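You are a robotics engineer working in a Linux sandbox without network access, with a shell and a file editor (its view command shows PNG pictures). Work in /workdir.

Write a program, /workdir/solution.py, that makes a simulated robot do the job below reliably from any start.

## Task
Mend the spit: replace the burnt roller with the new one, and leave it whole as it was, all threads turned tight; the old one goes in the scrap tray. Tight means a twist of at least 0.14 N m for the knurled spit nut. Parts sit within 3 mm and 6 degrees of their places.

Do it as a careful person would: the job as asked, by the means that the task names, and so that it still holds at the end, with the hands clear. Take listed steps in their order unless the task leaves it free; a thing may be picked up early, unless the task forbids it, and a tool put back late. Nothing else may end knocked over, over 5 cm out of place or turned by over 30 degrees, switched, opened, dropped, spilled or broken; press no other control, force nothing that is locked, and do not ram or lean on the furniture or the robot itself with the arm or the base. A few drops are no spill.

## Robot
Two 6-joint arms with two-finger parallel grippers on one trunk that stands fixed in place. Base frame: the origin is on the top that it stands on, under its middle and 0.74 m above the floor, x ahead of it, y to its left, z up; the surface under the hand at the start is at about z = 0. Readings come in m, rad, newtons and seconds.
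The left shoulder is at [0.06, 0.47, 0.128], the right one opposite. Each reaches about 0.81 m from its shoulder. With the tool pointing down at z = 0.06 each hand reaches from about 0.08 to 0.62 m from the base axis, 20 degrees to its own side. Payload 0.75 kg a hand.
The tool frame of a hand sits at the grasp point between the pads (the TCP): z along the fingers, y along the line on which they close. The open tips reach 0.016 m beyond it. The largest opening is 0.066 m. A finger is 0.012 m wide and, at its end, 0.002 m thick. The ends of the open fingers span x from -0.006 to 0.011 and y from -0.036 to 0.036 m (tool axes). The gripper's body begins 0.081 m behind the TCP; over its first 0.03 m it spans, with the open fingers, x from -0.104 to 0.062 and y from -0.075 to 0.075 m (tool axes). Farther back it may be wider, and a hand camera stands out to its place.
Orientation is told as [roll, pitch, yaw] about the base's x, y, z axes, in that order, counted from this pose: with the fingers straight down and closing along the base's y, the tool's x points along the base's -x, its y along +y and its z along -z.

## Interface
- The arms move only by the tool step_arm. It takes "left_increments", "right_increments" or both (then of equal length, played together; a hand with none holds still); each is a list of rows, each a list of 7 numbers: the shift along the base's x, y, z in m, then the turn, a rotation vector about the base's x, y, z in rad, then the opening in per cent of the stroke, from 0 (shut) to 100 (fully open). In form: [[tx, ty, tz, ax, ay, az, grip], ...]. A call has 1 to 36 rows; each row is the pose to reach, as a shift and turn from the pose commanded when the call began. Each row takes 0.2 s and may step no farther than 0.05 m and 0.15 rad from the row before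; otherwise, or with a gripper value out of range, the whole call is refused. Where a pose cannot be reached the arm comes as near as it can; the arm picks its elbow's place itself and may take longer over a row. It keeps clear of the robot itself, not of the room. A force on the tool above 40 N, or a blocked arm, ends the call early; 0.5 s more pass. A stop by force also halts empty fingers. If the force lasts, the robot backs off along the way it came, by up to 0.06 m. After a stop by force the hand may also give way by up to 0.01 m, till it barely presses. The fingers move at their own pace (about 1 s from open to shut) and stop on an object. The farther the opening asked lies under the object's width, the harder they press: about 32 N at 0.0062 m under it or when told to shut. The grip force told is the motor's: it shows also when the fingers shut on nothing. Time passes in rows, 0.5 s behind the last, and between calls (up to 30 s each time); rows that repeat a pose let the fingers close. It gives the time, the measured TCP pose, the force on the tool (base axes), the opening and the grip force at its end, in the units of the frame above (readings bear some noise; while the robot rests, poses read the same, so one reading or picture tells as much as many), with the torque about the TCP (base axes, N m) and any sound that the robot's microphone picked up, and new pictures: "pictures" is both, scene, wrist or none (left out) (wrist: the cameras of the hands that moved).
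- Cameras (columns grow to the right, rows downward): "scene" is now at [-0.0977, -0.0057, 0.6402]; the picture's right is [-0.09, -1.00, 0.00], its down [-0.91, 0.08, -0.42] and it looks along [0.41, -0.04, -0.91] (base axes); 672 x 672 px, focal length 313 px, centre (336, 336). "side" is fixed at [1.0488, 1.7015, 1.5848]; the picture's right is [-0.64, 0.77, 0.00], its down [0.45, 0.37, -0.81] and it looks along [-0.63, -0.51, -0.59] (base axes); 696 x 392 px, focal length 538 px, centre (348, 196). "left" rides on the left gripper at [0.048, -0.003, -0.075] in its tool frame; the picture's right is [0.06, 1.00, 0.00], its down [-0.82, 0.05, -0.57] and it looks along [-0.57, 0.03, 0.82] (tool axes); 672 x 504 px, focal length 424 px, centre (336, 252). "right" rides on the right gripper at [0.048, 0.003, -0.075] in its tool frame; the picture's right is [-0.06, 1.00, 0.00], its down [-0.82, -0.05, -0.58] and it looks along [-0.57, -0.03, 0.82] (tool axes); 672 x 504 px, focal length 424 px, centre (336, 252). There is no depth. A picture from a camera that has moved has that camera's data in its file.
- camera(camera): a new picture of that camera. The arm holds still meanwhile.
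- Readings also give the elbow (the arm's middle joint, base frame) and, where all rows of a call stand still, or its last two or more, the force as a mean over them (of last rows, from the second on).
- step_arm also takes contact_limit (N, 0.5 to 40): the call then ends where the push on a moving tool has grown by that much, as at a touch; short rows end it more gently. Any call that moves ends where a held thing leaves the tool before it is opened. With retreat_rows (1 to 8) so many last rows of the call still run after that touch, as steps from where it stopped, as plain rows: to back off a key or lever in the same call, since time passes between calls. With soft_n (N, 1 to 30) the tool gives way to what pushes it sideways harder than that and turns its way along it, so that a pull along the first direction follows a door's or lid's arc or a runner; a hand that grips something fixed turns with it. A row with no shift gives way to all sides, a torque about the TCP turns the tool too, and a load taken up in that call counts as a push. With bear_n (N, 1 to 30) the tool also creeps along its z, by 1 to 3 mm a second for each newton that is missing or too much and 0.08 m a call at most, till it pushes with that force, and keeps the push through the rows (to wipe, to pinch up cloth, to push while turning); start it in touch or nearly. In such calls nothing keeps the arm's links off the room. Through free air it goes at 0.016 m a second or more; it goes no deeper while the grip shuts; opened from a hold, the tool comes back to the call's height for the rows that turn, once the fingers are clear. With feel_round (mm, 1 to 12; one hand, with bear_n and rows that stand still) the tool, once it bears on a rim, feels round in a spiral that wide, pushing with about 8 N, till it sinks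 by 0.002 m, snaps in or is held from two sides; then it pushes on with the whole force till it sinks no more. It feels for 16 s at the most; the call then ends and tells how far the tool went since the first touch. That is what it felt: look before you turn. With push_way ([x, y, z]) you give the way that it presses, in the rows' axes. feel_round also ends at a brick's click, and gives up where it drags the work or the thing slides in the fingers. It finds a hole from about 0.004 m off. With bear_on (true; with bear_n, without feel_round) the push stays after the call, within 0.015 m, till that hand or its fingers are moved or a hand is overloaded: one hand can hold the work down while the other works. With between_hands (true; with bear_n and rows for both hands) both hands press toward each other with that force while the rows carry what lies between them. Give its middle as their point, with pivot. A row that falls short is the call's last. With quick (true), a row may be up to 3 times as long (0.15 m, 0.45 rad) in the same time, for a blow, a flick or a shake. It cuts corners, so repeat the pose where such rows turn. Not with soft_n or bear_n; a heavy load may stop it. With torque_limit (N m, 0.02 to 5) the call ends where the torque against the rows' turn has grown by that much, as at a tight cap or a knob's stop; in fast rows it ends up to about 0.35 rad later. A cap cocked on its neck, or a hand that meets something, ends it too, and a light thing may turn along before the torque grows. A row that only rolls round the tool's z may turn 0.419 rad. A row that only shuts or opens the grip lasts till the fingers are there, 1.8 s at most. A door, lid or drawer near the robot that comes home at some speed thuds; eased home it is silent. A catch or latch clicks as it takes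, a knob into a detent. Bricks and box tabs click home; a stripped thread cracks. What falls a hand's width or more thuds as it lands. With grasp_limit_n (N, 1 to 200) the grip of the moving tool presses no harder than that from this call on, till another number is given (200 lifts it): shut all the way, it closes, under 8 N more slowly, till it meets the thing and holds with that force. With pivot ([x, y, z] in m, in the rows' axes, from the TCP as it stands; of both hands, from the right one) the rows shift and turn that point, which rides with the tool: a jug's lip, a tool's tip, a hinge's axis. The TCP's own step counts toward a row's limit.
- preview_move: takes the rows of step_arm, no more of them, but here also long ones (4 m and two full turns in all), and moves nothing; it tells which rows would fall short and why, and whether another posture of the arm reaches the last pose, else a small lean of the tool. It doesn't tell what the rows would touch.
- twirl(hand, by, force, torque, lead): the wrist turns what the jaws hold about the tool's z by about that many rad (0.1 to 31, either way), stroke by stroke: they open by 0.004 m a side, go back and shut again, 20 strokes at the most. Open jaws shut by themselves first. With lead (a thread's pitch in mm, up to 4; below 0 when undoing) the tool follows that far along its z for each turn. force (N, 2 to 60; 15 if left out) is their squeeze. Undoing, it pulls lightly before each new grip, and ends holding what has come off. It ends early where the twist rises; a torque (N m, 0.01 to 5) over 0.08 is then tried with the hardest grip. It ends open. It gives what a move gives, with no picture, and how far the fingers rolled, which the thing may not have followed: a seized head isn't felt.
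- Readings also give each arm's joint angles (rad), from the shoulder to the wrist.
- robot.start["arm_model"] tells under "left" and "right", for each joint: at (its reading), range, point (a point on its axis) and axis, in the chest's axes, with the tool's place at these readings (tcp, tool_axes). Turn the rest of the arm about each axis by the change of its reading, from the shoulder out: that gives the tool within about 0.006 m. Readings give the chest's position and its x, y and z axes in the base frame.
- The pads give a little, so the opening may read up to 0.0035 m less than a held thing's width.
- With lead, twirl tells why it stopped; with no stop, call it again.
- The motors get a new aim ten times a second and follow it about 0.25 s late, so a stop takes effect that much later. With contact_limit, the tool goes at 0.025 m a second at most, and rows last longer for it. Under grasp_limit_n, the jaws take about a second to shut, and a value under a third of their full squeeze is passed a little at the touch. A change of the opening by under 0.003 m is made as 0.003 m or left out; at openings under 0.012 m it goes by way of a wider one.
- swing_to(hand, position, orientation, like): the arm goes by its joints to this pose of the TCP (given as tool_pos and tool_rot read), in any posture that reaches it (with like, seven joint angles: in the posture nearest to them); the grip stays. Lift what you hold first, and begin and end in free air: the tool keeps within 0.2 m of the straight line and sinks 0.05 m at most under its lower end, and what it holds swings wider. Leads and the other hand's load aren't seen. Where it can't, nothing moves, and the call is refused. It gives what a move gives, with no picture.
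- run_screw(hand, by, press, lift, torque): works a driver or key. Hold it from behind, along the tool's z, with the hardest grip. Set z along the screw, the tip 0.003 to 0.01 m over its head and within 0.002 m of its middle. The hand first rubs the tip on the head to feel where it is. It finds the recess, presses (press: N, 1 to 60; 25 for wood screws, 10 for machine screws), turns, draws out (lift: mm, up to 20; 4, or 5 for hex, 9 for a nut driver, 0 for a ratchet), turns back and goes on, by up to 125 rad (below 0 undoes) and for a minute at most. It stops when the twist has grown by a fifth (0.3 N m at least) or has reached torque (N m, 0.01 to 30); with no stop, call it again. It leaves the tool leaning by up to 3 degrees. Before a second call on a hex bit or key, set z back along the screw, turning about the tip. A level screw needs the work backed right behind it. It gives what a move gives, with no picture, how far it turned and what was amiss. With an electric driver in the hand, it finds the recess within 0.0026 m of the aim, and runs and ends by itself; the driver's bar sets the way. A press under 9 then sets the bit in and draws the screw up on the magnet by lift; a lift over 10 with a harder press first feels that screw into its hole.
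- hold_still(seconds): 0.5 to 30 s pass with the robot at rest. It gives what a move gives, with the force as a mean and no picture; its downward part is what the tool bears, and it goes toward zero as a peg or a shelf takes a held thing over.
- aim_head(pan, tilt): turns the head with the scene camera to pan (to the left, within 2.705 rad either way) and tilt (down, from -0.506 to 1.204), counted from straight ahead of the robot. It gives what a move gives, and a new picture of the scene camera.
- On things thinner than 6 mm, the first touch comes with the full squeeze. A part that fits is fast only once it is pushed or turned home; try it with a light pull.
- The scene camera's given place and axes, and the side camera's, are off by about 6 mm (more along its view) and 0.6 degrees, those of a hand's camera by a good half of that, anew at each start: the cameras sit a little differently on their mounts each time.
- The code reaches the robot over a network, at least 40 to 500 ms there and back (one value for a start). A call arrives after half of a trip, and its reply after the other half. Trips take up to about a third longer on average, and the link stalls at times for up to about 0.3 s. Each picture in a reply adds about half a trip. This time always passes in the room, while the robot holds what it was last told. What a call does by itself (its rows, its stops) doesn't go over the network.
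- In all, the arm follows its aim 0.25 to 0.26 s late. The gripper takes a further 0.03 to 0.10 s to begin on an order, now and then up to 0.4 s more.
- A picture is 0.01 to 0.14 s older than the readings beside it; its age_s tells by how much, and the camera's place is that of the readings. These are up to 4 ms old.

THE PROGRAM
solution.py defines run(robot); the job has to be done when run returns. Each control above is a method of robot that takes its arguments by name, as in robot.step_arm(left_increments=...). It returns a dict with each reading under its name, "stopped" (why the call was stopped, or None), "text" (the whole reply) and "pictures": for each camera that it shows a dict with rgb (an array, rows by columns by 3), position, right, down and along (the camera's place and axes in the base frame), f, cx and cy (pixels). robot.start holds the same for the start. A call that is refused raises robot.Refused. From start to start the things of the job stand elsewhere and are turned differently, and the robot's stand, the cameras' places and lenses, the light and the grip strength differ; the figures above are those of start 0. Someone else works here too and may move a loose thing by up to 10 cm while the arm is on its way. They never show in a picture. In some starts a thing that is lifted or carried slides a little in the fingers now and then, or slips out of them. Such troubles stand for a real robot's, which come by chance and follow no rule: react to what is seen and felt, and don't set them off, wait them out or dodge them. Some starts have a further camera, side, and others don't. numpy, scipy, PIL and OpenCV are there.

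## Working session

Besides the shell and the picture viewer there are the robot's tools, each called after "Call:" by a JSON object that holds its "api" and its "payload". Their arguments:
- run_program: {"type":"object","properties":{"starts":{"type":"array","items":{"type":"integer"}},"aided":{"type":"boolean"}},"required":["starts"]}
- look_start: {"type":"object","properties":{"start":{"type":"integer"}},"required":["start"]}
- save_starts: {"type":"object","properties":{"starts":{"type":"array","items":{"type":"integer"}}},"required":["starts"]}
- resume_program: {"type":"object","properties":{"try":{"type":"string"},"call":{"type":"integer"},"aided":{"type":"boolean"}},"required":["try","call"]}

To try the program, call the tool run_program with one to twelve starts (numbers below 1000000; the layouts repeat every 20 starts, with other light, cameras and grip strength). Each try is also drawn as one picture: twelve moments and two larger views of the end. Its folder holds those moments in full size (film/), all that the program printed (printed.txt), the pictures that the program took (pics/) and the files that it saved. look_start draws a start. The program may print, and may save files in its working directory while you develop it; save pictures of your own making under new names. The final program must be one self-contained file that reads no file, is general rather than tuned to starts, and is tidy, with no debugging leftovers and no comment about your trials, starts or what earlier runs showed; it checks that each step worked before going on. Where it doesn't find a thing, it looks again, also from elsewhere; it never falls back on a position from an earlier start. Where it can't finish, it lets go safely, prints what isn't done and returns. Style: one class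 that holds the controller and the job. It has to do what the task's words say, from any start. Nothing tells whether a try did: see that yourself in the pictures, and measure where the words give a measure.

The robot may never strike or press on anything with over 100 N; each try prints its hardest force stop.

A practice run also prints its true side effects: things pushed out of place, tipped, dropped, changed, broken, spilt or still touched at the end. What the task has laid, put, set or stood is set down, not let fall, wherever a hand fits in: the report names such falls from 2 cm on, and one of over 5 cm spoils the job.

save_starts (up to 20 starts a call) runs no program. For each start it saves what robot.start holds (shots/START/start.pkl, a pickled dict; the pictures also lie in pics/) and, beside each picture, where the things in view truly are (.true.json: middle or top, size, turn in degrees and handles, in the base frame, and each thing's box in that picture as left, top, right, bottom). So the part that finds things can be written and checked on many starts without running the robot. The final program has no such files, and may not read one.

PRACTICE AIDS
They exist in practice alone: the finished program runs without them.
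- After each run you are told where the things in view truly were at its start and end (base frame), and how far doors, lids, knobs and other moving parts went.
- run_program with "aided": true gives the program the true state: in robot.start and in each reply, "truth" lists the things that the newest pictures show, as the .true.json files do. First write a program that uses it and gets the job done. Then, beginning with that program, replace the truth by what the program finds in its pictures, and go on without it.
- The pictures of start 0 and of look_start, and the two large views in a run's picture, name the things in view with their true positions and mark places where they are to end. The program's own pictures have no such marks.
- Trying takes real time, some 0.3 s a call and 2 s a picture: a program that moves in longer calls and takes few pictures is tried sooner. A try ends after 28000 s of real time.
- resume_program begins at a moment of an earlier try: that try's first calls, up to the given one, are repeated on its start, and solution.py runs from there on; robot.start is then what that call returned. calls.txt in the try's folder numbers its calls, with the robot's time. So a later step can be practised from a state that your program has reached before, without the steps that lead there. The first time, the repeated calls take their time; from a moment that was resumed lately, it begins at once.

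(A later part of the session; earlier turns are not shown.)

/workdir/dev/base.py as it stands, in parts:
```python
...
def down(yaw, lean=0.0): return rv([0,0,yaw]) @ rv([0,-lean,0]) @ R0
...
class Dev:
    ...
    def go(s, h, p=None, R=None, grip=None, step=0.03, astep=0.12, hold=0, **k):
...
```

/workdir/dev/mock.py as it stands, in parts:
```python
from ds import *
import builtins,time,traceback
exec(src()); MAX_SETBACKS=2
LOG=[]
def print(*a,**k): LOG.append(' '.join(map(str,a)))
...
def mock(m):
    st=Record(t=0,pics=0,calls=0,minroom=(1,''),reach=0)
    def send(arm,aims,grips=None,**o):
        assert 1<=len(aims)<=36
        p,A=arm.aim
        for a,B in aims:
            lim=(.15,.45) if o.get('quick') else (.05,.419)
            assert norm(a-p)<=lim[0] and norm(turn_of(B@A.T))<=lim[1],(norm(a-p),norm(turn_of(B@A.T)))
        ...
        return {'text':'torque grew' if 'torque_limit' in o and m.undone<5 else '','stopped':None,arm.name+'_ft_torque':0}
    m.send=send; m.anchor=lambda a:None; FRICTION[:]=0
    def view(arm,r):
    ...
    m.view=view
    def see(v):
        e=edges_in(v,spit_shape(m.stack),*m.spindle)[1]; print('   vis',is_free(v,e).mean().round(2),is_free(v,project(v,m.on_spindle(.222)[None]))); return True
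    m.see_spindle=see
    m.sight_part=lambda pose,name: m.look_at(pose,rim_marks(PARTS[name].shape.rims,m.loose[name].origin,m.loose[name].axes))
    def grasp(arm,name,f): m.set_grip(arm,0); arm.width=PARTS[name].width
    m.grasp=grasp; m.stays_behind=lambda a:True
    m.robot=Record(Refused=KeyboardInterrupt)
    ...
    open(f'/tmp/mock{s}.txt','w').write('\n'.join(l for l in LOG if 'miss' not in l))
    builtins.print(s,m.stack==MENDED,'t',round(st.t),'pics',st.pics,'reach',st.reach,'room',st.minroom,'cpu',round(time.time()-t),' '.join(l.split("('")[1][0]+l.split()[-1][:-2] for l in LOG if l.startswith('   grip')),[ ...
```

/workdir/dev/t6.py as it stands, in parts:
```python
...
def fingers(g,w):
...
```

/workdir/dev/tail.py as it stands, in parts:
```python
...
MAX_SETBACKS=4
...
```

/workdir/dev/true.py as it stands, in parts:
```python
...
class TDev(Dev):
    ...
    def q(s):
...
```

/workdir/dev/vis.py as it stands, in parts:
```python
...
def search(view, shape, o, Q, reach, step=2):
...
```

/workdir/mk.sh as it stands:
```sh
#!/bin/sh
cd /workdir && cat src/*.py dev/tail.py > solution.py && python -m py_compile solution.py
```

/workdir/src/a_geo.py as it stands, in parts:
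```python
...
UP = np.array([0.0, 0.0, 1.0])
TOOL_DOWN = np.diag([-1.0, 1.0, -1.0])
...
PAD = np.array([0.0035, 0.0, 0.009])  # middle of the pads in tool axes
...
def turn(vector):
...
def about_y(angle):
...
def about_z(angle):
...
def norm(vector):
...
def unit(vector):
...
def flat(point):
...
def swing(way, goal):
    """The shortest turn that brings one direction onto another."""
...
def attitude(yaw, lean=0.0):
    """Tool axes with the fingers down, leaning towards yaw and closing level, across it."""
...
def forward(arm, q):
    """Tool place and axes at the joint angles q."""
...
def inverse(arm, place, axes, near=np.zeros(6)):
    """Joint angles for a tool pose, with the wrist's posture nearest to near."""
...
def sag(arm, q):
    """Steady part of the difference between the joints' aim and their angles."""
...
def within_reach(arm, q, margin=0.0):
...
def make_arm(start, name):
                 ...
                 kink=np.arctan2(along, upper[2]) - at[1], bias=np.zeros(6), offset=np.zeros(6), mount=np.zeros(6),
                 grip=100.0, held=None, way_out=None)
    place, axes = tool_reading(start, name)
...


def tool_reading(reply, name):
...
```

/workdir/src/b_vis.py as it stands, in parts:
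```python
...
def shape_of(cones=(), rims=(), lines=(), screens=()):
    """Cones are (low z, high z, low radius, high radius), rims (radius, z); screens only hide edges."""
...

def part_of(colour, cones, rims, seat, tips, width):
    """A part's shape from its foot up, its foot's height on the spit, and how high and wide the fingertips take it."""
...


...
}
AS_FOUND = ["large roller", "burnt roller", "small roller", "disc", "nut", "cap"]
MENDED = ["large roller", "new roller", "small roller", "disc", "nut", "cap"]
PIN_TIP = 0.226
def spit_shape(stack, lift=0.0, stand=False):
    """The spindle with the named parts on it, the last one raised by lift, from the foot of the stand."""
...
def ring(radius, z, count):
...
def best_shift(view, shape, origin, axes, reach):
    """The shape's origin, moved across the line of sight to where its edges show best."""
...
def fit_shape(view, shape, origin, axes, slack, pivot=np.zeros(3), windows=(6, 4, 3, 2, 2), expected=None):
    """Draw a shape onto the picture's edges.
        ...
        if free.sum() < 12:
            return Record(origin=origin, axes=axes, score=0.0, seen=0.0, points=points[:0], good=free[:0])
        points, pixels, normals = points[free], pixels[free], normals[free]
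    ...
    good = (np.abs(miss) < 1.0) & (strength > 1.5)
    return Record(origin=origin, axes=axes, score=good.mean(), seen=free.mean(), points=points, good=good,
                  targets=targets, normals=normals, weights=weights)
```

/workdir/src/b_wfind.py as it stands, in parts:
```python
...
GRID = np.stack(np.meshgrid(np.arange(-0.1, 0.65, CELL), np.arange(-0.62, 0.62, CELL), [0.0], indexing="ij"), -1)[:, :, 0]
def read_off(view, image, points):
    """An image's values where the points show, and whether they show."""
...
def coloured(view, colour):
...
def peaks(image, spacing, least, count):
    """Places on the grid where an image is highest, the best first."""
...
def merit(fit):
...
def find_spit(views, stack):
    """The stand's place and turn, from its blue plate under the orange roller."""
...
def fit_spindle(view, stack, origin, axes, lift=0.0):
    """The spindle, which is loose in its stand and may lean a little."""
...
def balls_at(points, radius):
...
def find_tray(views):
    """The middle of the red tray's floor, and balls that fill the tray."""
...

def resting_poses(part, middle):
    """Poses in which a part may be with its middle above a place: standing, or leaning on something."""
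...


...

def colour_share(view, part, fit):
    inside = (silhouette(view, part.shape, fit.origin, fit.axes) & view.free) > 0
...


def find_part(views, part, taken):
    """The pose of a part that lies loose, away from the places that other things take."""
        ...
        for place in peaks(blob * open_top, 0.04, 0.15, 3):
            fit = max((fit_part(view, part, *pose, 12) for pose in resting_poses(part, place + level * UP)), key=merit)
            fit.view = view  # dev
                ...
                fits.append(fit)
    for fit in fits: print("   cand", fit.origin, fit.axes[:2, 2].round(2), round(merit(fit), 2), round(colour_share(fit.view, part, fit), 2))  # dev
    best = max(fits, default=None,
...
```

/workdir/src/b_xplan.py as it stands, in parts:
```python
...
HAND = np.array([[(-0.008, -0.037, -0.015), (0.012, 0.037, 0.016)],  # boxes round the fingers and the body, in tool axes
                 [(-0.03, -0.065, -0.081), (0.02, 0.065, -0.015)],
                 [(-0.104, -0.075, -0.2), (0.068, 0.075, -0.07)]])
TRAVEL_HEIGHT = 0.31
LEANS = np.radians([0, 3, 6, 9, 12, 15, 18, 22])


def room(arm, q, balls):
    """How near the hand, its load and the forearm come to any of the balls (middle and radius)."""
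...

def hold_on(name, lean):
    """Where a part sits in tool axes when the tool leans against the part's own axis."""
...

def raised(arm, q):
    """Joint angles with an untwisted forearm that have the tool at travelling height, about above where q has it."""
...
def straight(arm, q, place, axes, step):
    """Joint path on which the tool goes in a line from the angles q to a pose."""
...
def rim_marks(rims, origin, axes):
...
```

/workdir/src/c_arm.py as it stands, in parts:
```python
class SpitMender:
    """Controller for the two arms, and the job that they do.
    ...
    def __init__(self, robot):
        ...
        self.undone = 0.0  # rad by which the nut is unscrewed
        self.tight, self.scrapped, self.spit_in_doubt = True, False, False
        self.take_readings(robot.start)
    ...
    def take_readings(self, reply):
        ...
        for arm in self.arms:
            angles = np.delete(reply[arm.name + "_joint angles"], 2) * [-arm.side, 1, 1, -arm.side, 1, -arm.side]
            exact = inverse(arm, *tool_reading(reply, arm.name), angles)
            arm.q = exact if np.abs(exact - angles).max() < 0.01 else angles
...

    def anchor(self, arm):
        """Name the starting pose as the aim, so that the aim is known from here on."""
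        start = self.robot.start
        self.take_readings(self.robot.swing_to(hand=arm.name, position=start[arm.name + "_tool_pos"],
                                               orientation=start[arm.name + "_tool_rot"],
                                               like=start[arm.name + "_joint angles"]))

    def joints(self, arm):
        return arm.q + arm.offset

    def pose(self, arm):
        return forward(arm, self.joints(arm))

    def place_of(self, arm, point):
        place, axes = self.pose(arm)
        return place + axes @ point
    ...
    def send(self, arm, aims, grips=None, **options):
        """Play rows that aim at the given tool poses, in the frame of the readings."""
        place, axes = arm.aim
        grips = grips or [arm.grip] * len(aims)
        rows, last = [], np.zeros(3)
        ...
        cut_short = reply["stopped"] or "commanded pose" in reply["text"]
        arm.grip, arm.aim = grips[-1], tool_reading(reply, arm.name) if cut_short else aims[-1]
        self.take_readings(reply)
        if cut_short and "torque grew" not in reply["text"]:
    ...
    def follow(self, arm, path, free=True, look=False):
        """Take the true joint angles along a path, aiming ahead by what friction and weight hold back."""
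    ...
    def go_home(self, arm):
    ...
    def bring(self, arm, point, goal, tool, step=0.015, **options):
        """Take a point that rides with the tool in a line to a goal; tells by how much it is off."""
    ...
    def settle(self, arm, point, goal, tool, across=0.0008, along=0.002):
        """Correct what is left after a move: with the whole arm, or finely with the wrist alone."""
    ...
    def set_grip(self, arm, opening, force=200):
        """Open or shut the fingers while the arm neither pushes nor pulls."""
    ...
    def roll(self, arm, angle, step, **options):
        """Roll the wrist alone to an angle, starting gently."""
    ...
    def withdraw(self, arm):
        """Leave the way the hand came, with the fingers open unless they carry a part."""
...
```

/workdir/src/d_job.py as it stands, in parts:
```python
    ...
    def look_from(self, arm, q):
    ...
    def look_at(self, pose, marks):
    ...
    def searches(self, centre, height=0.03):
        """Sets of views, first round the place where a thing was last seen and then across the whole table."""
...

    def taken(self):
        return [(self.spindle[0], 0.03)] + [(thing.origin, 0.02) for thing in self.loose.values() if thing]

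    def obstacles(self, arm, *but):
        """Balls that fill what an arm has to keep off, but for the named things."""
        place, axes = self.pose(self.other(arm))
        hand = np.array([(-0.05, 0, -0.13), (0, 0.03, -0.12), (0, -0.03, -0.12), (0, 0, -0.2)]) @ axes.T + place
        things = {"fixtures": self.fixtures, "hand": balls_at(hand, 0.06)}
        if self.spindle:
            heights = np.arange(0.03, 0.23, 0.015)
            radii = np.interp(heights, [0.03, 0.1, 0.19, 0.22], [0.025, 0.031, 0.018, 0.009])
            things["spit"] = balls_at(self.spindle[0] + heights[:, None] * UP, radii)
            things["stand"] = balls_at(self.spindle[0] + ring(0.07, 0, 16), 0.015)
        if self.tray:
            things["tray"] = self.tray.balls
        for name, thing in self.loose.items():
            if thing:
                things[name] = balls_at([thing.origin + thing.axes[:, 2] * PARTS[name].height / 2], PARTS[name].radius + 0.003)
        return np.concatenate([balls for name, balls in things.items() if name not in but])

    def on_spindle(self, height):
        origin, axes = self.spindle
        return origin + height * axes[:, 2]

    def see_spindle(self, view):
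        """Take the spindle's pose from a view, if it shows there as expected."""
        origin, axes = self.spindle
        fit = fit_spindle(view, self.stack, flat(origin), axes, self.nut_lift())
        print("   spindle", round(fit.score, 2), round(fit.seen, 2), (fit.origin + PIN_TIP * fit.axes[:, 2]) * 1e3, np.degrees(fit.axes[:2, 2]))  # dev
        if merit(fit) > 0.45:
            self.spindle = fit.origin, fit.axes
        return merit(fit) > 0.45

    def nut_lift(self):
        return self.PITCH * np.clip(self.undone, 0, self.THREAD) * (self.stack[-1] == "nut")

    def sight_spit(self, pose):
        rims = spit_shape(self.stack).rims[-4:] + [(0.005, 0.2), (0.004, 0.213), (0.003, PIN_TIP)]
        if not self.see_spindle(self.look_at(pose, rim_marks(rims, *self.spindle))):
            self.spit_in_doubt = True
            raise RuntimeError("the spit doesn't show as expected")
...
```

View /workdir/v/a.png

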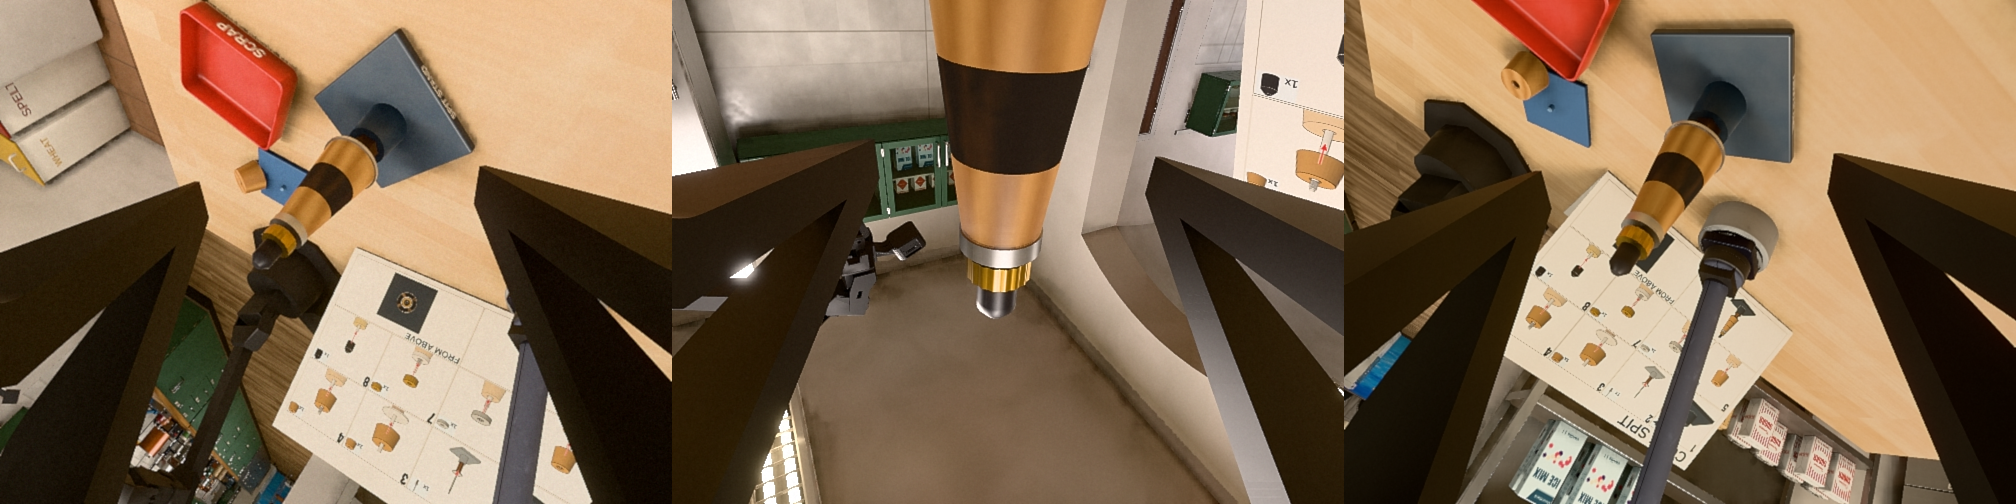

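```bash
cd /workdir; cp -r src /tmp/src_v1; python - <<'E'
import re
def sub(f,a,b,n=1):
    s=open(f).read(); assert s.count(a)>=1,(f,a); 
    if n==1: assert s.count(a)==1,(f,a,s.count(a))
    open(f,'w').write(s.replace(a,b))
def between(f,a,b,new):
    s=open(f).read(); i=s.index(a); j=s.index(b,i); open(f,'w').write(s[:i]+new+s[j:])
A,B,W,P,C,D=['src/'+x for x in('a_geo.py','b_vis.py','b_wfind.py','b_xplan.py','c_arm.py','d_job.py')]
sub(A,"grip=100.0, held=None, way_out=None)","grip=100.0, held=None, way_out=None, adrift=True)")
between(B,'def part_of(','AS_FOUND =','''def part_of(colour, cones, rims, seat, tips):
    """A part's shape from its foot up, its foot's height on the spit, and how far above the foot the fingertips go."""
    return Record(colour=colour, shape=shape_of(cones, rims), height=cones[-1][1], radius=cones[0][2],
                  taper=cones[0][2] - cones[0][3], seat=seat, tips=tips)


def roller(colour, low, high, seat):
    return part_of(colour, [(0, 0.032, low, high)], [(low, 0), (high, 0.032), (0.0045, 0), (0.0045, 0.032)], seat, 0.014)


PARTS = {
    "large roller": roller("orange", 0.0278, 0.0238, 0.093),
    "burnt roller": roller("dark", 0.0238, 0.0200, 0.125),
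    "new roller": roller("orange", 0.0238, 0.0200, 0.125),
    "small roller": roller("orange", 0.0200, 0.0160, 0.157),
    "disc": part_of("steel", [(0, 0.008, 0.017, 0.017)], [(0.017, 0), (0.017, 0.008), (0.0055, 0.008)], 0.189, 0.0012),
    "nut": part_of("brass", [(0.003, 0.014, 0.0137, 0.0137)], [(0.0137, 0.003), (0.0137, 0.014), (0.0042, 0.014)],
                   0.1977, 0.003),
    "cap": part_of("dark", [(0, 0.017, 0.009, 0.009), (0.017, 0.023, 0.009, 0.004)], [(0.009, 0), (0.004, 0.023)],
                   0.213, 0.004),
}
''')
sub(B,"return Record(origin=origin, axes=axes, score=0.0, seen=0.0, points=points[:0], good=free[:0])","return Record(origin=origin, axes=axes, score=0.0, seen=0.0, evidence=0.0)")
sub(B,"""    return Record(origin=origin, axes=axes, score=good.mean(), seen=free.mean(), points=points, good=good,
                  targets=targets, normals=normals, weights=weights)""","""    return Record(origin=origin, axes=axes, score=good.mean(), seen=free.mean(), evidence=(good - 0.45).sum(),
                  good=good,  # dev
                  points=points, targets=targets, normals=normals, weights=weights)""")
between(W,'def resting_poses(','def colour_share(','''def standing(spot):
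    return Record(origin=spot, axes=np.eye(3), doubt=0.1)


def lying(part, spot, yaw):
    """The pose of a part on its side, with its middle above a spot."""
    axes = about_z(yaw) @ about_y(np.pi / 2 + part.taper / part.height)
    return Record(origin=spot + (part.radius - part.taper / 2) * UP - axes[:, 2] * part.height / 2, axes=axes, doubt=1.0)


def middle_of(part, thing):
    return thing.origin + thing.axes[:, 2] * part.height / 2


def resting_poses(part, spot):
    """Poses in which a part may be above a spot: standing, leaning on something, on its side or upside down."""
    turns = [np.eye(3)] + [turn(0.35 * about_z(yaw)[:, 0]) for yaw in np.arange(8) * np.pi / 4]
    turns += [about_y(np.pi)] * (part is not PARTS["disc"])
    middle = spot + (part.height / 2 + 0.004) * UP
    return ([Record(origin=middle - axes[:, 2] * part.height / 2, axes=axes, doubt=1.0) for axes in turns]
            + [lying(part, spot, yaw) for yaw in np.arange(16) * np.pi / 8])


def fit_part(view, part, thing, reach):
    """A loose part near a pose, whose doubt tells how unsure its height and its lean are."""
    slack = [0.02, 0.02, 0.001 + 0.005 * thing.doubt] + [0.12 * thing.doubt] * 3
    return fit_shape(view, part.shape, best_shift(view, part.shape, thing.origin, thing.axes, reach), thing.axes, slack,
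                     UP * part.height / 2, (8, 6, 4, 3, 2, 2), (thing.origin, thing.axes))


def fit_any_way_up(view, part, spot, reach):
    return max((fit_part(view, part, pose, reach) for pose in resting_poses(part, spot)), key=lambda fit: fit.evidence)


''')
sub(W,"fit = max((fit_part(view, part, *pose, 12) for pose in resting_poses(part, place + level * UP)), key=merit)","fit = fit_any_way_up(view, part, place, 12)")
sub(W,"fit.axes[:2, 2].round(2), round(merit(fit), 2)","fit.axes[:, 2].round(2), round(merit(fit), 2)")
sub(P,"LEANS = np.radians([0, 3, 6, 9, 12, 15, 18, 22])\n","""LEANS = np.radians([0, 3, 6, 9, 12, 15, 18, 22])  # of the tool against a part's axis, for work at the spit
TURNING_LEANS = np.radians([-12, 27, -22, 33, -30, 40, -35, 47, -40, 52, -45, 57])  # from which a part can still be stood up
ANY_LEANS = np.concatenate([LEANS, TURNING_LEANS, np.radians(np.outer(np.arange(65, 160, 7), [-1, 1]).ravel())])
""")
between(P,'def hold_on(','def raised(','''def tip_drop(axes):
    """How far the fingertips reach below the middle of the pads."""
    return 0.007 * abs(axes[2, 2]) + 0.006 * abs(axes[2, 0])


def hold_on(name, lean):
    """Where a part sits in tool axes when the tool leans against the part's own axis."""
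    part, tool = PARTS[name], attitude(0, lean)
    height = part.tips + tip_drop(tool)
    return Record(name=name, origin=PAD - (height if abs(lean) < 2 else part.height - height) * tool[2], axes=tool.T)


def best_pose(arm, hold, origin, axes, away, balls, margin=0.0):
    """The roomiest way to have the hand at a part: joint angles there and away from there, or None."""
    options = []
    for yaw in np.arange(24) * np.pi / 12:
        tool = axes @ about_z(yaw) @ hold.axes.T
        place = origin - tool @ hold.origin
        at, off = inverse(arm, place, tool), inverse(arm, place + away(tool), tool)
        if abs(tool[2, 1]) < 0.4 and within_reach(arm, at, margin) and within_reach(arm, off, margin):
            gap = min(room(arm, at, balls), room(arm, off, balls))
            cost = -40 * min(gap, 0.025) + 0.1 * at[5] ** 2 + at[3] ** 2 + max(0.0, 1 - off[2]) + 10 * tool[2, 1] ** 2
            if gap > 0.002 and place[2] + (HAND[0] * tool[2]).min(0).sum() > -0.006:
                options.append(Record(arm=arm, hold=hold, tool=tool, at=at, off=off, cost=cost))
    return min(options, key=lambda option: option.cost, default=None)


''')
sub(C,"self.tight, self.scrapped, self.spit_in_doubt = True, False, False","self.tight, self.snapped, self.scrapped, self.spit_in_doubt = True, True, False, False")
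sub(C,"""            angles = np.delete(reply[arm.name + "_joint angles"], 2) * [-arm.side, 1, 1, -arm.side, 1, -arm.side]
""","""            arm.reading = reply[arm.name + "_joint angles"]
            angles = np.delete(arm.reading, 2) * [-arm.side, 1, 1, -arm.side, 1, -arm.side]
""")
between(C,'    def anchor(','    def joints(','''    def anchor(self, arm):
        """Name the arm's resting pose as its aim, which isn't known exactly at the start or after a stop."""
        place, axes = forward(arm, arm.q + sag(arm, arm.q))
        orientation = Rotation.from_matrix(axes @ TOOL_DOWN).as_euler("xyz")
        try:
            reply = self.robot.swing_to(hand=arm.name, position=place.tolist(), orientation=orientation.tolist(), like=arm.reading)
        except self.robot.Refused as refusal:
            print("   anchor refused", refusal)  # dev
            return
        before = arm.q  # dev
        arm.aim, arm.adrift = (place, axes), bool(reply["stopped"])
        self.take_readings(reply)
        print("   anchor", (arm.q - before) * 1e3)  # dev

''')
sub(C,"""        place, axes = arm.aim
        grips = grips or""","""        if arm.adrift:
            self.anchor(arm)
        place, axes = arm.aim
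        grips = grips or""")
sub(C,"""        arm.grip, arm.aim = grips[-1], tool_reading(reply, arm.name) if cut_short else aims[-1]
""","""        arm.grip, arm.aim = grips[-1], aims[-1]
        if cut_short:
            arm.aim, arm.adrift = tool_reading(reply, arm.name), True
""")
E
sed -n '/def view/,/^def run/p' src/d_job.py > /dev/null; python - <<'E'
s=open('/workdir/src/d_job.py').read()
i=s.index('    def taken(self):')
head=s[:i]
new='''    def taken(self):
        return [(self.spindle[0], 0.03)] + [(thing.origin, 0.02) for thing in self.loose.values() if thing]

    def obstacles(self, arm, *but):
        """Balls that fill what an arm has to keep off, but for the named things."""
        things = {"fixtures": self.fixtures}
        if self.other(arm).way_out is not None:
            place, axes = self.pose(self.other(arm))
            hand = np.array([(-0.05, 0, -0.13), (0, 0.03, -0.12), (0, -0.03, -0.12), (0, 0, -0.2)])
            things["hand"] = balls_at(hand @ axes.T + place, 0.06)
        if self.spindle:
            heights = np.arange(0.03, 0.23, 0.015)
            radii = np.interp(heights, [0.03, 0.1, 0.19, 0.22], [0.025, 0.031, 0.018, 0.009])
            things["spit"] = balls_at(self.spindle[0] + heights[:, None] * UP, radii)
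            things["stand"] = balls_at(self.spindle[0] + ring(0.07, 0, 16), 0.015)
        if self.tray:
            things["tray"] = self.tray.balls
        for name, thing in self.loose.items():
            if thing:
                things[name] = balls_at([middle_of(PARTS[name], thing)], PARTS[name].radius + 0.003)
        return np.concatenate([balls for name, balls in things.items() if name not in but])

    def on_spindle(self, height):
        origin, axes = self.spindle
        return origin + height * axes[:, 2]

    def nut_lift(self, stack):
        return self.PITCH * np.clip(self.undone, 0, self.THREAD) * (stack[-1] == "nut")

    def top_seat(self):
        """Where the foot of the topmost part on the spindle is."""
        return self.on_spindle(PARTS[self.stack[-1]].seat + self.nut_lift(self.stack))

    def see_spindle(self, view, stacks=()):
        """Take the spindle's pose from a view; tells which parts show on it, the expected ones or one of the stacks."""
        origin, axes = self.spindle
        stacks = [self.stack, *stacks]
        fits = [fit_spindle(view, stack, flat(origin), axes, self.nut_lift(stack)) for stack in stacks]
        fit, stack = max(zip(fits, stacks), key=lambda pair: pair[0].evidence + 5 * (pair[1] is self.stack))
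        print("   spindle", round(fit.score, 2), round(fit.seen, 2), [round(f.evidence) for f in fits], (fit.origin + PIN_TIP * fit.axes[:, 2]) * 1e3, np.degrees(fit.axes[:2, 2]))  # dev
        if fit.score > 0.5 and fit.seen > 0.3:
            self.spindle = fit.origin, fit.axes
            return stack

    def likely_stacks(self):
        """What else may be on the spindle: its top part may have come off, or a missing one dropped back on."""
        level = len(self.stack)
        missing = [name for name in dict.fromkeys(AS_FOUND[level:level + 1] + MENDED[level:level + 1]) if self.is_lost(name)]
        return [self.stack + [name] for name in missing if name != "new roller" or self.scrapped] + [self.stack[:-1]] * (level > 1)

    def is_lost(self, name):
        return name in self.loose and not self.loose[name]

    def sight_spit(self, pose):
        """Look at the spit from close by, and check that it carries the parts that it should."""
        rims = spit_shape(self.stack).rims[-4:] + [(0.005, 0.2), (0.004, 0.213), (0.003, PIN_TIP)]
        stack = self.see_spindle(self.look_at(pose, rim_marks(rims, *self.spindle)), self.likely_stacks())
        if not stack:
            self.spit_in_doubt = True
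            raise RuntimeError("the spit doesn't show as expected")
        if len(stack) > len(self.stack):
            del self.loose[stack[-1]]
            self.stack = stack
        elif len(stack) < len(self.stack):
            name = self.stack.pop()
            self.loose[name], self.last_seen[name] = None, flat(self.spindle[0])
            raise RuntimeError(f"the {name} isn't on the spit")

    def sight_part(self, pose, name):
        """Look at a loose part from close by, and check that it lies about as it should."""
        part, thing = PARTS[name], self.loose[name]
        view = self.look_at(pose, rim_marks(part.shape.rims, thing.origin, thing.axes))
        fit = fit_part(view, part, thing, 40)
        if thing.doubt > 0.5:
            other = fit_any_way_up(view, part, flat(middle_of(part, fit)), 24)
            print("   any way up", fit.evidence, other.evidence, other.axes[:, 2])  # dev
            fit = other if other.evidence > fit.evidence + 3 else fit
        print("   part", name, round(fit.score, 2), round(fit.seen, 2), round(colour_share(view, part, fit), 2), fit.origin * 1e3, (fit.origin - thing.origin) * 1e3, fit.axes[:, 2])  # dev
        if merit(fit) < 0.55:
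            self.loose[name], self.last_seen[name] = None, thing.origin
            raise RuntimeError(f"the {name} isn't where it was")
        self.loose[name] = Record(origin=fit.origin, axes=fit.axes, doubt=thing.doubt)
        if fit.axes[:, 2] @ thing.axes[:, 2] < 0.85:
            raise RuntimeError(f"the {name} lies another way up")
        return view

    def locate_spit(self):
        for views in self.searches(self.spindle[0], PIN_TIP):
            stand = find_spit(views, self.stack)
            if stand:
                self.spindle, self.spit_in_doubt = stand, False
                return
        raise RuntimeError("the spit isn't to be seen")

    def locate_tray(self):
        for views in self.searches(self.last_seen.get("tray")):
            self.tray = find_tray(views)
            if self.tray:
                return
        raise RuntimeError("the scrap tray isn't to be seen")

    def locate(self, name):
        """Find a part again: on the spindle, if it was lost there, or on the table."""
        centre = self.last_seen.get(name)
        above = centre is not None and norm(flat(centre - self.spindle[0])) < 0.05 and self.choose_grip(name, "spit")
        if above:
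            self.sight_spit(above)
        for views in self.searches(centre) if self.is_lost(name) else ():
            self.loose[name] = find_part(views, PARTS[name], self.taken())
            if self.loose[name]:
                break
        if self.is_lost(name):
            raise RuntimeError(f"the {name} isn't to be seen")

    # ------------------------------------------------------------ choosing grips and places

    def pose_at(self, arm, hold, where, margin=0.0):
        """The best way to have a part on the spit, in the tray, or at a pose on the table."""
        seat = PARTS[hold.name].seat
        if where == "spit":
            origin, axes, rise = self.on_spindle(seat), np.eye(3), PIN_TIP + 0.022 - seat
        elif where == "tray":
            origin, axes, rise = self.tray.floor, np.eye(3), 0.1
        else:
            origin, axes, rise = where.origin, where.axes, 0.07
        return best_pose(arm, hold, origin, axes, lambda tool: rise * UP, self.obstacles(arm, where, hold.name), margin)

    def choose_grip(self, name, start, goal=None, leans=LEANS, arms=None):
        """The grip with the least lean that takes a part at start and, if there is a goal, suits there too."""
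        for lean in leans:
            options = []
            for arm in arms or self.arms:
                grip = self.pose_at(arm, hold_on(name, lean), start, 0.02)
                if grip and (not goal or self.pose_at(arm, grip.hold, goal, 0.03)):
                    grip.cost += norm(forward(arm, grip.at)[0] - arm.shoulder) + 3 * abs(lean)
                    grip.lean = lean  # dev
                    options.append(grip)
            if options:
                return min(options, key=lambda option: option.cost)

    def free_spots(self, arm):
        """Bare places on the table that an arm reaches, the handiest first."""
        gap = np.minimum(self.bare, 0.07)
        things = [(thing.origin, 0.03) for thing in self.loose.values() if thing] + [(self.spindle[0], 0.085)]
        for origin, radius in things + ([(self.tray.floor, 0.08)] if self.tray else []):
            gap = np.minimum(gap, norm(GRID - flat(origin)) - radius)
        out = GRID - flat(arm.shoulder)
        worth = 2 + 3 * gap - norm(GRID - flat(self.spindle[0])) - 3 * np.maximum(norm(out) - 0.47, 0)
        return peaks(worth * (gap > 0.04) * (np.abs(norm(out) - 0.4) < 0.16) * (out[..., 0] > 0.33 * norm(out)), 0.025, 0, 80)

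    def resting_places(self, arm):
        """Ways to put the held part down: upright if its hold allows, and first where it can be taken onward."""
        name, spots = arm.held.name, self.free_spots(arm)
        goal = "spit" if name != "burnt roller" else self.tray and "tray"
        upright = [standing(spot) for spot in spots] * bool(arm.held.axes[2, 2] < -0.45)
        sideways = [lying(PARTS[name], spot, yaw) for spot in spots[:30] for yaw in np.arange(8) * np.pi / 4]
        for rests, onward in ((upright, (goal, LEANS)), (upright, None), (sideways, (None, TURNING_LEANS)), (sideways, None)):
            for rest in rests:
                pose = self.pose_at(arm, arm.held, rest, 0.02)
                if pose and (not onward or self.choose_grip(name, rest, *onward)):
                    yield pose, rest

    # ------------------------------------------------------------ handling parts

    def close_in(self, pose, origin, axes):
        """Put the open fingers round a part, coming from above."""
        arm, hold = pose.arm, pose.hold
        tool = swing(pose.tool @ hold.axes[:, 2], axes[:, 2]) @ pose.tool
        goal = origin + tool @ (PAD - hold.origin)
        goal[2] = max(goal[2], tip_drop(tool) + 0.0012)
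        way = axes[:, 2] if hold.name in self.stack else unit(UP - tool[2, 1] * tool[:, 1])
        above = goal + way * (forward(arm, pose.off)[0] - forward(arm, pose.at)[0])[2]
        self.bring(arm, PAD, above, tool, 0.02)
        arm.way_out = above - tool @ PAD
        if self.bring(arm, PAD, goal + 0.002 * UP, tool)[2] > 0.009:
            raise RuntimeError(f"the fingers don't get down to the {hold.name}")
        self.settle(arm, PAD, goal, tool, 0.0015, 0.0015 if hold.name == "disc" else 0.0022)

    def grasp(self, arm, name, force):
        self.set_grip(arm, 0, force)
        print("   grasp", name, arm.width)  # dev
        if not -2 * PARTS[name].taper - 0.0035 < arm.width - 2 * PARTS[name].radius < 0.0026:
            raise RuntimeError(f"the fingers haven't got the {name}")

    def now_holding(self, arm, name, origin, axes):
        place, tool = self.pose(arm)
        axis = axes[:, 2] @ tool
        arm.held = Record(name=name, width=arm.width, origin=(origin - place) @ tool * [1, 0, 1],
                          axes=attitude(0, np.arctan2(-axis[0], -axis[2])).T)
        self.loose.pop(name, None)
        if name in self.stack:
            self.stack.remove(name)

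    def leave_on_spit(self, arm):
        self.stack.append(arm.held.name)
        arm.held = None

    def lay_hold(self, grip):
        """Grip a part on the spit or on the table; the nut is unscrewed first."""
        arm, name = grip.arm, grip.hold.name
        print("   grip", name, arm.name, np.degrees(grip.lean).round(), grip.at.round(2))  # dev
        if name in self.stack:
            self.sight_spit(grip)
            origin, axes = self.top_seat(), self.spindle[1]
        else:
            self.sight_part(grip, name)
            origin, axes = self.loose[name].origin, self.loose[name].axes
        self.close_in(grip, origin, axes)
        if self.stack[-1] == name == "nut":
            self.unscrew(grip)
        else:
            self.grasp(arm, name, 200 if name == "cap" else 25)
            self.now_holding(arm, name, origin, axes)

    def aligned(self, pose, axis):
        """The pose's tool axes, put right for how the part now sits in the fingers."""
        return swing(pose.tool @ pose.arm.held.axes[:, 2], axis) @ pose.tool

    def shows(self, view, colour, marks):
        """The share of the marks in view that have a colour."""
        share, seen = read_off(view, coloured(view, colour), marks)
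        print("   shows", colour, share[seen].mean(), seen.mean())  # dev
        return share[seen].sum() / max(seen.sum(), 1)

    def set_down(self, pose, rest):
        """Lower the held part till it bears on a level place, let it go and look at it."""
        arm, held = pose.arm, pose.arm.held
        tool = self.aligned(pose, rest.axes[:, 2])
        self.bring(arm, held.origin, rest.origin + 0.045 * UP, tool, 0.02)
        arm.way_out = rest.origin + 0.06 * UP - tool @ held.origin
        self.bring(arm, held.origin, rest.origin + 0.008 * UP, tool)
        miss = self.bring(arm, held.origin, rest.origin - 0.003 * UP, tool, 0.006, free=False)
        print("   set down", miss * 1e3)  # dev
        if miss[2] > 0.01:
            self.bare[norm(GRID - flat(rest.origin)) < 0.03] = 0
            raise RuntimeError(f"something is in the way of the {held.name}")
        arm.held, self.loose[held.name] = None, Record(origin=rest.origin + flat(miss), axes=rest.axes, doubt=rest.doubt)
        self.withdraw(arm)
        return self.sight_part(pose, held.name)

    def park(self, arm):
        """Put the held part down on a bare place on the table."""
        for pose, rest in self.resting_places(arm):
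            print("   park", rest.origin, rest.axes[:, 2], pose.at.round(2))  # dev
            marks = flat(rest.origin) + np.array([ring(radius, 0, 16) for radius in (0.01, 0.022, 0.035)])
            view = self.look_at(pose, marks)
            self.shows(view, "wood", marks)  # dev
            self.set_down(pose, rest)
            return
        raise RuntimeError(f"there is no free place for the {arm.held.name}")

    def scrap(self, arm):
        """Stand the burnt roller in the tray."""
        pose, floor = self.pose_at(arm, arm.held, "tray"), self.tray.floor
        if not pose:
            raise RuntimeError("the scrap tray is out of reach")
        marks = floor + np.array([ring(radius, 0.015, 16) for radius in (0.02, 0.035, 0.048)])
        if self.shows(self.look_at(pose, marks), "red", marks) > 0.85:
            self.scrapped = self.shows(self.set_down(pose, standing(floor)), "red", marks[1:2]) > 0.4
        if not self.scrapped:
            self.tray, self.last_seen["tray"] = None, floor
            raise RuntimeError("the scrap tray isn't where it was")

    def put_on(self, arm):
        """Lower the held part over the spindle; the nut is given its first turn and the cap is pushed home."""
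        held, pose = arm.held, self.pose_at(arm, arm.held, "spit")
        if not pose:
            raise RuntimeError("the spit is out of reach")
        self.sight_spit(pose)
        tool, rest = self.aligned(pose, self.spindle[1][:, 2]), PARTS[held.name].seat + self.nut_lift([held.name])
        self.bring(arm, held.origin, self.on_spindle(PIN_TIP + 0.01), tool)
        arm.way_out = self.on_spindle(PIN_TIP + 0.022) - tool @ held.origin
        self.settle(arm, held.origin, self.on_spindle(PIN_TIP + 0.007), tool, along=0.003)
        for height in [stop for stop in (0.212, 0.197) if stop > rest + 0.004] + [rest - 0.003]:
            miss = self.bring(arm, held.origin, self.on_spindle(height), tool, 0.008, free=False)
            print("   lowered", height, miss * 1e3)  # dev
            if miss[2] > 0.009:
                raise RuntimeError(f"the {held.name} doesn't go over the spindle")
        if held.name == "cap":
            self.push_home(arm)
        self.leave_on_spit(arm)
        if held.name == "nut":
            self.twist(arm, self.ROLL, 0.2)
        self.withdraw(arm)
        self.sight_spit(pose)

    def stays_behind(self, arm, rise):
        """Lift the held part and see whether the spindle stays in its stand; if not, lower it again."""
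        (place, tool), (origin, axes) = self.pose(arm), self.spindle
        view = self.follow(arm, straight(arm, self.joints(arm), place + rise * axes[:, 2], tool, 0.007), free=False, look=True)
        lift = self.pose(arm)[0] - place
        seated, lifted = (fit_spindle(view, self.stack, flat(origin) + shift, axes) for shift in (0, lift))
        print("   lift test", lift * 1e3, seated.score, seated.origin[2], lifted.score, lifted.origin[2], seated.seen)  # dev
        behind = "pop" in self.heard or lift[2] > rise / 2 and max(seated, lifted, key=lambda fit: fit.score).origin[2] < lift[2] / 2
        if not behind:
            self.bring(arm, np.zeros(3), place, tool, 0.007, free=False)
        return behind

    # ------------------------------------------------------------ the cap

    def pull_cap(self):
        """One hand holds the spit down by a roller while the other pulls the cap off."""
        options, name = [], self.stack[1]
        for holder in self.arms:
            grip = self.choose_grip("cap", "spit", arms=[self.other(holder)])
            clamp = best_pose(holder, hold_on(name, np.pi / 2), self.on_spindle(PARTS[name].seat), np.eye(3),
                              lambda tool: -0.06 * tool[:, 2], self.obstacles(holder, "spit"), 0.03)
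            print("   clamp", holder.name, clamp and (clamp.cost, clamp.at.round(2)), grip and grip.cost)  # dev
            options += [(grip, clamp)] * bool(grip and clamp)
        if not options:
            raise RuntimeError("the hands can't both get at the spit")
        grip, clamp = min(options, key=lambda pair: pair[0].cost + pair[1].cost)
        holder = clamp.arm
        self.go_home(holder)
        if not self.see_spindle(self.look_from(holder, clamp.off)):
            self.spit_in_doubt = True
            raise RuntimeError("the spit doesn't show as expected")
        goal = self.on_spindle(PARTS[name].seat) + clamp.tool @ (PAD - clamp.hold.origin)
        holder.way_out = self.pose(holder)[0]
        self.bring(holder, PAD, goal, clamp.tool)
        self.settle(holder, PAD, goal, clamp.tool, 0.002, 0.004)
        self.grasp(holder, name, 200)
        self.bring(holder, PAD, self.place_of(holder, PAD) - 0.02 * UP, self.pose(holder)[1], 0.005, free=False)
        self.lay_hold(grip)
        self.snapped = False
        if not self.stays_behind(grip.arm, 0.035):
            self.leave_on_spit(grip.arm)
            raise RuntimeError("the cap doesn't come off")

    def push_home(self, arm):
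        """Push the held cap down on the spindle till it snaps, or else holds when it is pulled."""
        tool = self.pose(arm)[1]
        for depth in np.arange(0.008, 0.03, 0.004):
            self.snapped = "snap" in self.heard
            if self.snapped:
                return
            miss = self.bring(arm, arm.held.origin, self.on_spindle(PARTS["cap"].seat - depth), tool, 0.004, free=False)
            print("   push", depth, miss * 1e3, self.heard)  # dev
        self.set_grip(arm, 0)
        self.snapped = not self.stays_behind(arm, 0.014)
        if not self.snapped:
            raise RuntimeError("the cap hasn't snapped on")

    def snap_cap(self):
        """Push home a cap that sits loose on the spindle."""
        grip = self.choose_grip("cap", "spit")
        if not grip:
            raise RuntimeError("the cap is out of reach")
        self.lay_hold(grip)
        self.push_home(grip.arm)
        self.leave_on_spit(grip.arm)
        self.withdraw(grip.arm)
        self.sight_spit(grip)

    # ------------------------------------------------------------ the nut

    def regrip_nut(self, grip, angle, force):
        """Let go of the nut, roll the wrist to an angle and take it again, close to the roll's axis."""
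        arm = grip.arm
        self.set_grip(arm, 66)
        self.roll(arm, angle, 0.44, quick=True)
        self.see_spindle(self.view(arm, self.send(arm, [arm.aim], pictures="wrist")))
        tool = grip.tool @ about_z(angle + arm.offset[5] - grip.at[5])
        self.settle(arm, PAD * [0.5, 0, 1], self.top_seat() + 0.012 * UP, tool, 0.0012)
        self.grasp(arm, "nut", force)

    def twist(self, arm, angle, step=0.4, **options):
        """Turn the gripped nut by rolling the wrist to an angle; tells whether its twist stopped the turn."""
        before = arm.q[5]
        reply = self.roll(arm, angle, step, **options)
        change = arm.q[5] - before
        self.undone -= np.sign(change) * max(abs(change) - 0.15, 0)
        print("   twist", round(change, 2), round(self.undone / 2 / np.pi, 2), arm.width, reply[arm.name + "_ft_torque"], bool(reply["stopped"]))  # dev
        return "torque grew" in reply["text"]

    def unscrew(self, grip):
        """Undo the nut stroke by stroke; the last stroke ends with the pads upright, to lift it off."""
        arm = grip.arm
        start = level = grip.at[5] - arm.offset[5]
        for _ in range(14):
            last = start > level and self.undone + start - level > self.THREAD + 1.2
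            self.regrip_nut(grip, start, 200 if self.tight else 25 if last else 16)
            self.twist(arm, level if last else -self.ROLL)
            self.tight, start = False, self.ROLL
            if last:
                self.undone = self.THREAD
                self.now_holding(arm, "nut", self.top_seat(), self.spindle[1])
                if self.stays_behind(arm, 0.014):
                    return
                self.leave_on_spit(arm)
                self.undone -= 5
        raise RuntimeError("the nut doesn't come off")

    def screw_tight(self):
        """Run the nut down, and tighten it with the hardest grip until the twist is well over what is asked."""
        grip = self.choose_grip("nut", "spit")
        if not grip:
            raise RuntimeError("the nut is out of reach")
        arm, level = grip.arm, grip.at[5] - grip.arm.offset[5]
        print("   grip", "nut", arm.name, np.degrees(grip.lean).round(), grip.at.round(2))  # dev
        self.sight_spit(grip)
        self.close_in(grip, self.top_seat(), self.spindle[1])
        for _ in range(12):
            self.regrip_nut(grip, -self.ROLL, 16)
            if self.twist(arm, self.ROLL, torque_limit=0.12) and self.undone < 0.3 * self.THREAD:
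                self.regrip_nut(grip, level - 0.6, 200)
                self.tight = self.twist(arm, level + 0.8, 0.04, torque_limit=0.3)
            if self.tight:
                self.undone = 0.0
                self.withdraw(arm)
                self.sight_spit(grip)
                return
        raise RuntimeError("the nut doesn't get tight")

    # ------------------------------------------------------------ the job

    def transfer(self, name, goal):
        """Carry a part to the spit, to the tray or, with no goal, to the table.

        Where no one grip suits both ends, the part is first put down upright at a better place.
        """
        start = "spit" if name in self.stack else self.loose[name]
        direct = self.choose_grip(name, start, goal)
        grip = direct or self.choose_grip(name, start, leans=ANY_LEANS)
        if not grip:
            raise RuntimeError(f"the {name} is out of reach")
        self.lay_hold(grip)
        self.withdraw(grip.arm)
        {"spit": self.put_on, "tray": self.scrap, None: self.park}[direct and goal](grip.arm)

    def next_step(self):
        """The step that the present state calls for, with its arguments; None when all is done."""
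        lost, top = [name for name in self.loose if self.is_lost(name)], self.stack[-1]
        if self.bare is None:
            return self.survey,
        if self.spit_in_doubt:
            return self.locate_spit,
        if lost:
            return self.locate, lost[0]
        if not self.tray and not self.scrapped:
            return self.locate_tray,
        if self.stack != MENDED[:len(self.stack)]:
            return (self.pull_cap,) if top == "cap" else (self.transfer, top, "tray" if top == "burnt roller" else None)
        if not self.scrapped:
            return self.transfer, "burnt roller", "tray"
        if top == "nut" and not self.tight:
            return self.screw_tight,
        if self.stack != MENDED:
            return self.transfer, MENDED[len(self.stack)], "spit"
        if not self.snapped:
            return self.snap_cap,

    def clear_hands(self):
        """Get both hands away from the work, the upper one first, and put down what they carry."""
        arms = sorted(self.arms, key=lambda arm: -arm.q[4])
        for arm in arms:
            self.withdraw(arm)
            if self.other(arm).way_out is not None:
                self.go_home(arm)
        for arm in arms:
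            if arm.held:
                self.park(arm)

    def not_done(self):
        lacks = [f"the {name} isn't on the spit" for name in MENDED if name not in self.stack]
        lacks += ["the burnt roller isn't in the scrap tray"] * (not self.scrapped)
        return lacks + ["the nut isn't tight"] * (not self.tight) + ["the cap isn't snapped on"] * (not self.snapped)

    def work(self):
        setbacks = 0
        for count in range(70):
            try:
                self.clear_hands()
                step = self.next_step()
                if not step or setbacks > 14 or count > 60:
                    for arm in self.arms:
                        self.go_home(arm)
                    break
                print("STEP", step[0].__name__, step[1:])  # dev
                step[0](*step[1:])
            except (RuntimeError, self.robot.Refused) as trouble:
                setbacks += 1
                print("Setback:", trouble)
                if setbacks >= MAX_SETBACKS: return  # dev
        print("Not done: " + "; ".join(self.not_done()) if self.not_done() else "The spit is mended.")


def run(robot):
    SpitMender(robot).work()
'''
open('/workdir/src/d_job.py','w').write(head+new)
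E
./mk.sh; cd dev; python - <<'E'
s=open('mock.py').read()
s=s.replace("m.send=send; m.anchor=lambda a:None;","m.send=send;")
s=s.replace("def see(v):","def see(v,stacks=()):").replace("[None]))); return True","[None]))); return m.stack")
s=s.replace("arm.width=PARTS[name].width","arm.width=2*PARTS[name].radius").replace("m.stays_behind=lambda a:True","m.stays_behind=lambda a,r:(m.bring(a,np.zeros(3),m.pose(a)[0]+r*UP,m.pose(a)[1]),1)")
s=s.replace("""l.split("('")[1][0]+l.split()[-1][:-2] for l in LOG""","""''.join(re.search(r' (l|r)(?:eft|ight) (-?\\d+)',l).groups()) for l in LOG""").replace("import builtins,","import re,builtins,")
open('mock.py','w').write(s)
E
(python mock.py 100 110 > /tmp/o1 & python mock.py 110 120 > /tmp/o2; wait); cat /tmp/o1 /tmp/o2 | cut -c1-330
```

```text
100 True t 537 pics 55 reach 6 room (np.float64(-0.013), "STEP transfer ('disc', 'spit')", 'right', array([ 0.14, -0.09,  0.25])) cpu 4 r6 r6 r6 r6 r6 l18 l6 r6 r6 r6 r6 r6 r6 []
101 True t 485 pics 49 reach 7 room (np.float64(-0.013), "STEP transfer ('disc', 'spit')", 'left', array([0.14, 0.05, 0.25])) cpu 2 l9 l9 l9 l9 l9 l9 l9 l9 l9 l9 l9 []
102 False t 36 pics 2 reach 2 room (np.float64(0.018), 'STEP pull_cap ()', 'left', array([ 0.19, -0.04,  0.27])) cpu 0 l15 ['Setback: there is no free place for the cap', 'Setback: there is no free place for the cap']
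103 True t 482 pics 49 reach 4 room (np.float64(-0.013), "STEP transfer ('disc', 'spit')", 'left', array([0.22, 0.02, 0.25])) cpu 1 l0 l0 l0 l3 l3 l3 l3 l0 l0 l0 l0 []
104 True t 489 pics 49 reach 9 room (np.float64(-0.013), "STEP transfer ('disc', 'spit')", 'left', array([ 0.2 , -0.  ,  0.25])) cpu 2 l6 l6 l6 l6 l6 l9 l9 l6 l6 l6 l6 []
105 True t 488 pics 49 reach 3 room (np.float64(-0.013), "STEP transfer ('disc', 'spit')", 'right', array([ 0.19, -0.  ,  0.25])) cpu 1 r0 r0 r0 r3 l9 l9 r6 r0 r0 r0 r0 []
106 True t 480 pics 49 reach 5 room (np.float64(-0.013), "STEP transfer ('disc', 'spit')", 'left', array([0.13, 0.11, 0.25])) cpu 3 l12 l12 l12 l12 l12 l12 l12 l12 l12 l12 l12 []
107 True t 478 pics 49 reach 3 room (np.float64(-0.013), "STEP transfer ('disc', 'spit')", 'left', array([0.26, 0.09, 0.25])) cpu 2 l0 l0 l0 l0 l0 l0 l0 l0 l0 l0 l0 []
108 True t 487 pics 49 reach 2 room (np.float64(-0.013), "STEP transfer ('disc', 'spit')", 'right', array([ 0.32, -0.06,  0.25])) cpu 2 r0 r0 r0 r6 r6 r6 r6 r0 r0 r0 r0 []
109 True t 489 pics 49 reach 3 room (np.float64(-0.013), "STEP transfer ('disc', 'spit')", 'right', array([ 0.18, -0.01,  0.25])) cpu 2 r0 r0 r0 r0 l9 l12 r3 r3 r3 r0 r3 []
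110 False t 1249 pics 192 reach 1 room (np.float64(-0.008), "STEP transfer ('nut', None)", 'right', array([ 0.12, -0.09,  0.22])) cpu 295 r15 r15 r15 r15 r-22 r18 l0 l0 l0 l0 l0 l0 l0 l0 l0 l0 l0 l0 l0 l0 l0 l0 l0 l0 l0 l0 l0 l0 l0 l0 l0 l0 l0 l0 l0 l0 l0 l0 l0 l0 l0 l0 l0 l0 l0 l0 l0 l0 l0 l0 l0 l0 l0 l0 l0 l0 l0 l0 l0 l0 l0 []
111 True t 492 pics 49 reach 1 room (np.float64(-0.013), "STEP transfer ('disc', 'spit')", 'right', array([ 0.2 , -0.01,  0.25])) cpu 2 r0 r0 r0 r0 l12 l12 r3 r0 r0 r0 r0 []
112 True t 531 pics 55 reach 2 room (np.float64(-0.013), "STEP transfer ('disc', 'spit')", 'right', array([ 0.16, -0.06,  0.25])) cpu 3 r0 r0 r0 r0 r0 l3 l0 r15 r3 r3 r3 r0 r3 []
113 True t 474 pics 49 reach 8 room (np.float64(-0.013), "STEP transfer ('disc', 'spit')", 'left', array([0.21, 0.04, 0.25])) cpu 2 l0 l0 l0 l0 l0 l0 l0 l0 l0 l0 l0 []
114 True t 519 pics 52 reach 2 room (np.float64(-0.013), "STEP transfer ('disc', 'spit')", 'right', array([ 0.14, -0.1 ,  0.25])) cpu 5 r9 r9 r9 r9 r12 l27 r22 r9 r9 r9 r9 r9 []
115 True t 487 pics 49 reach 7 room (np.float64(-0.013), "STEP transfer ('disc', 'spit')", 'left', array([0.14, 0.11, 0.25])) cpu 3 l6 l6 l6 l6 l6 l9 l9 l9 l9 l6 l9 []
116 True t 477 pics 49 reach 2 room (np.float64(-0.013), "STEP transfer ('disc', 'spit')", 'left', array([0.17, 0.13, 0.25])) cpu 2 l0 l0 l0 l0 l0 l0 l0 l0 l0 l0 l0 []
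117 True t 539 pics 55 reach 4 room (np.float64(-0.013), "STEP transfer ('disc', 'spit')", 'right', array([ 0.16, -0.07,  0.25])) cpu 3 r9 r9 r9 r9 r9 l0 l0 r9 r9 r9 r9 r9 r9 []
118 True t 539 pics 55 reach 5 room (np.float64(-0.013), "STEP transfer ('disc', 'spit')", 'right', array([ 0.13, -0.12,  0.25])) cpu 3 r9 r9 r9 r9 r9 l0 l22 r12 r12 r12 r12 r9 r12 []
119 True t 484 pics 49 reach 9 room (np.float64(-0.013), "STEP transfer ('disc', 'spit')", 'left', array([0.2 , 0.02, 0.25])) cpu 2 l0 l0 l0 l0 l0 l3 l3 l3 l3 l0 l3 []
```

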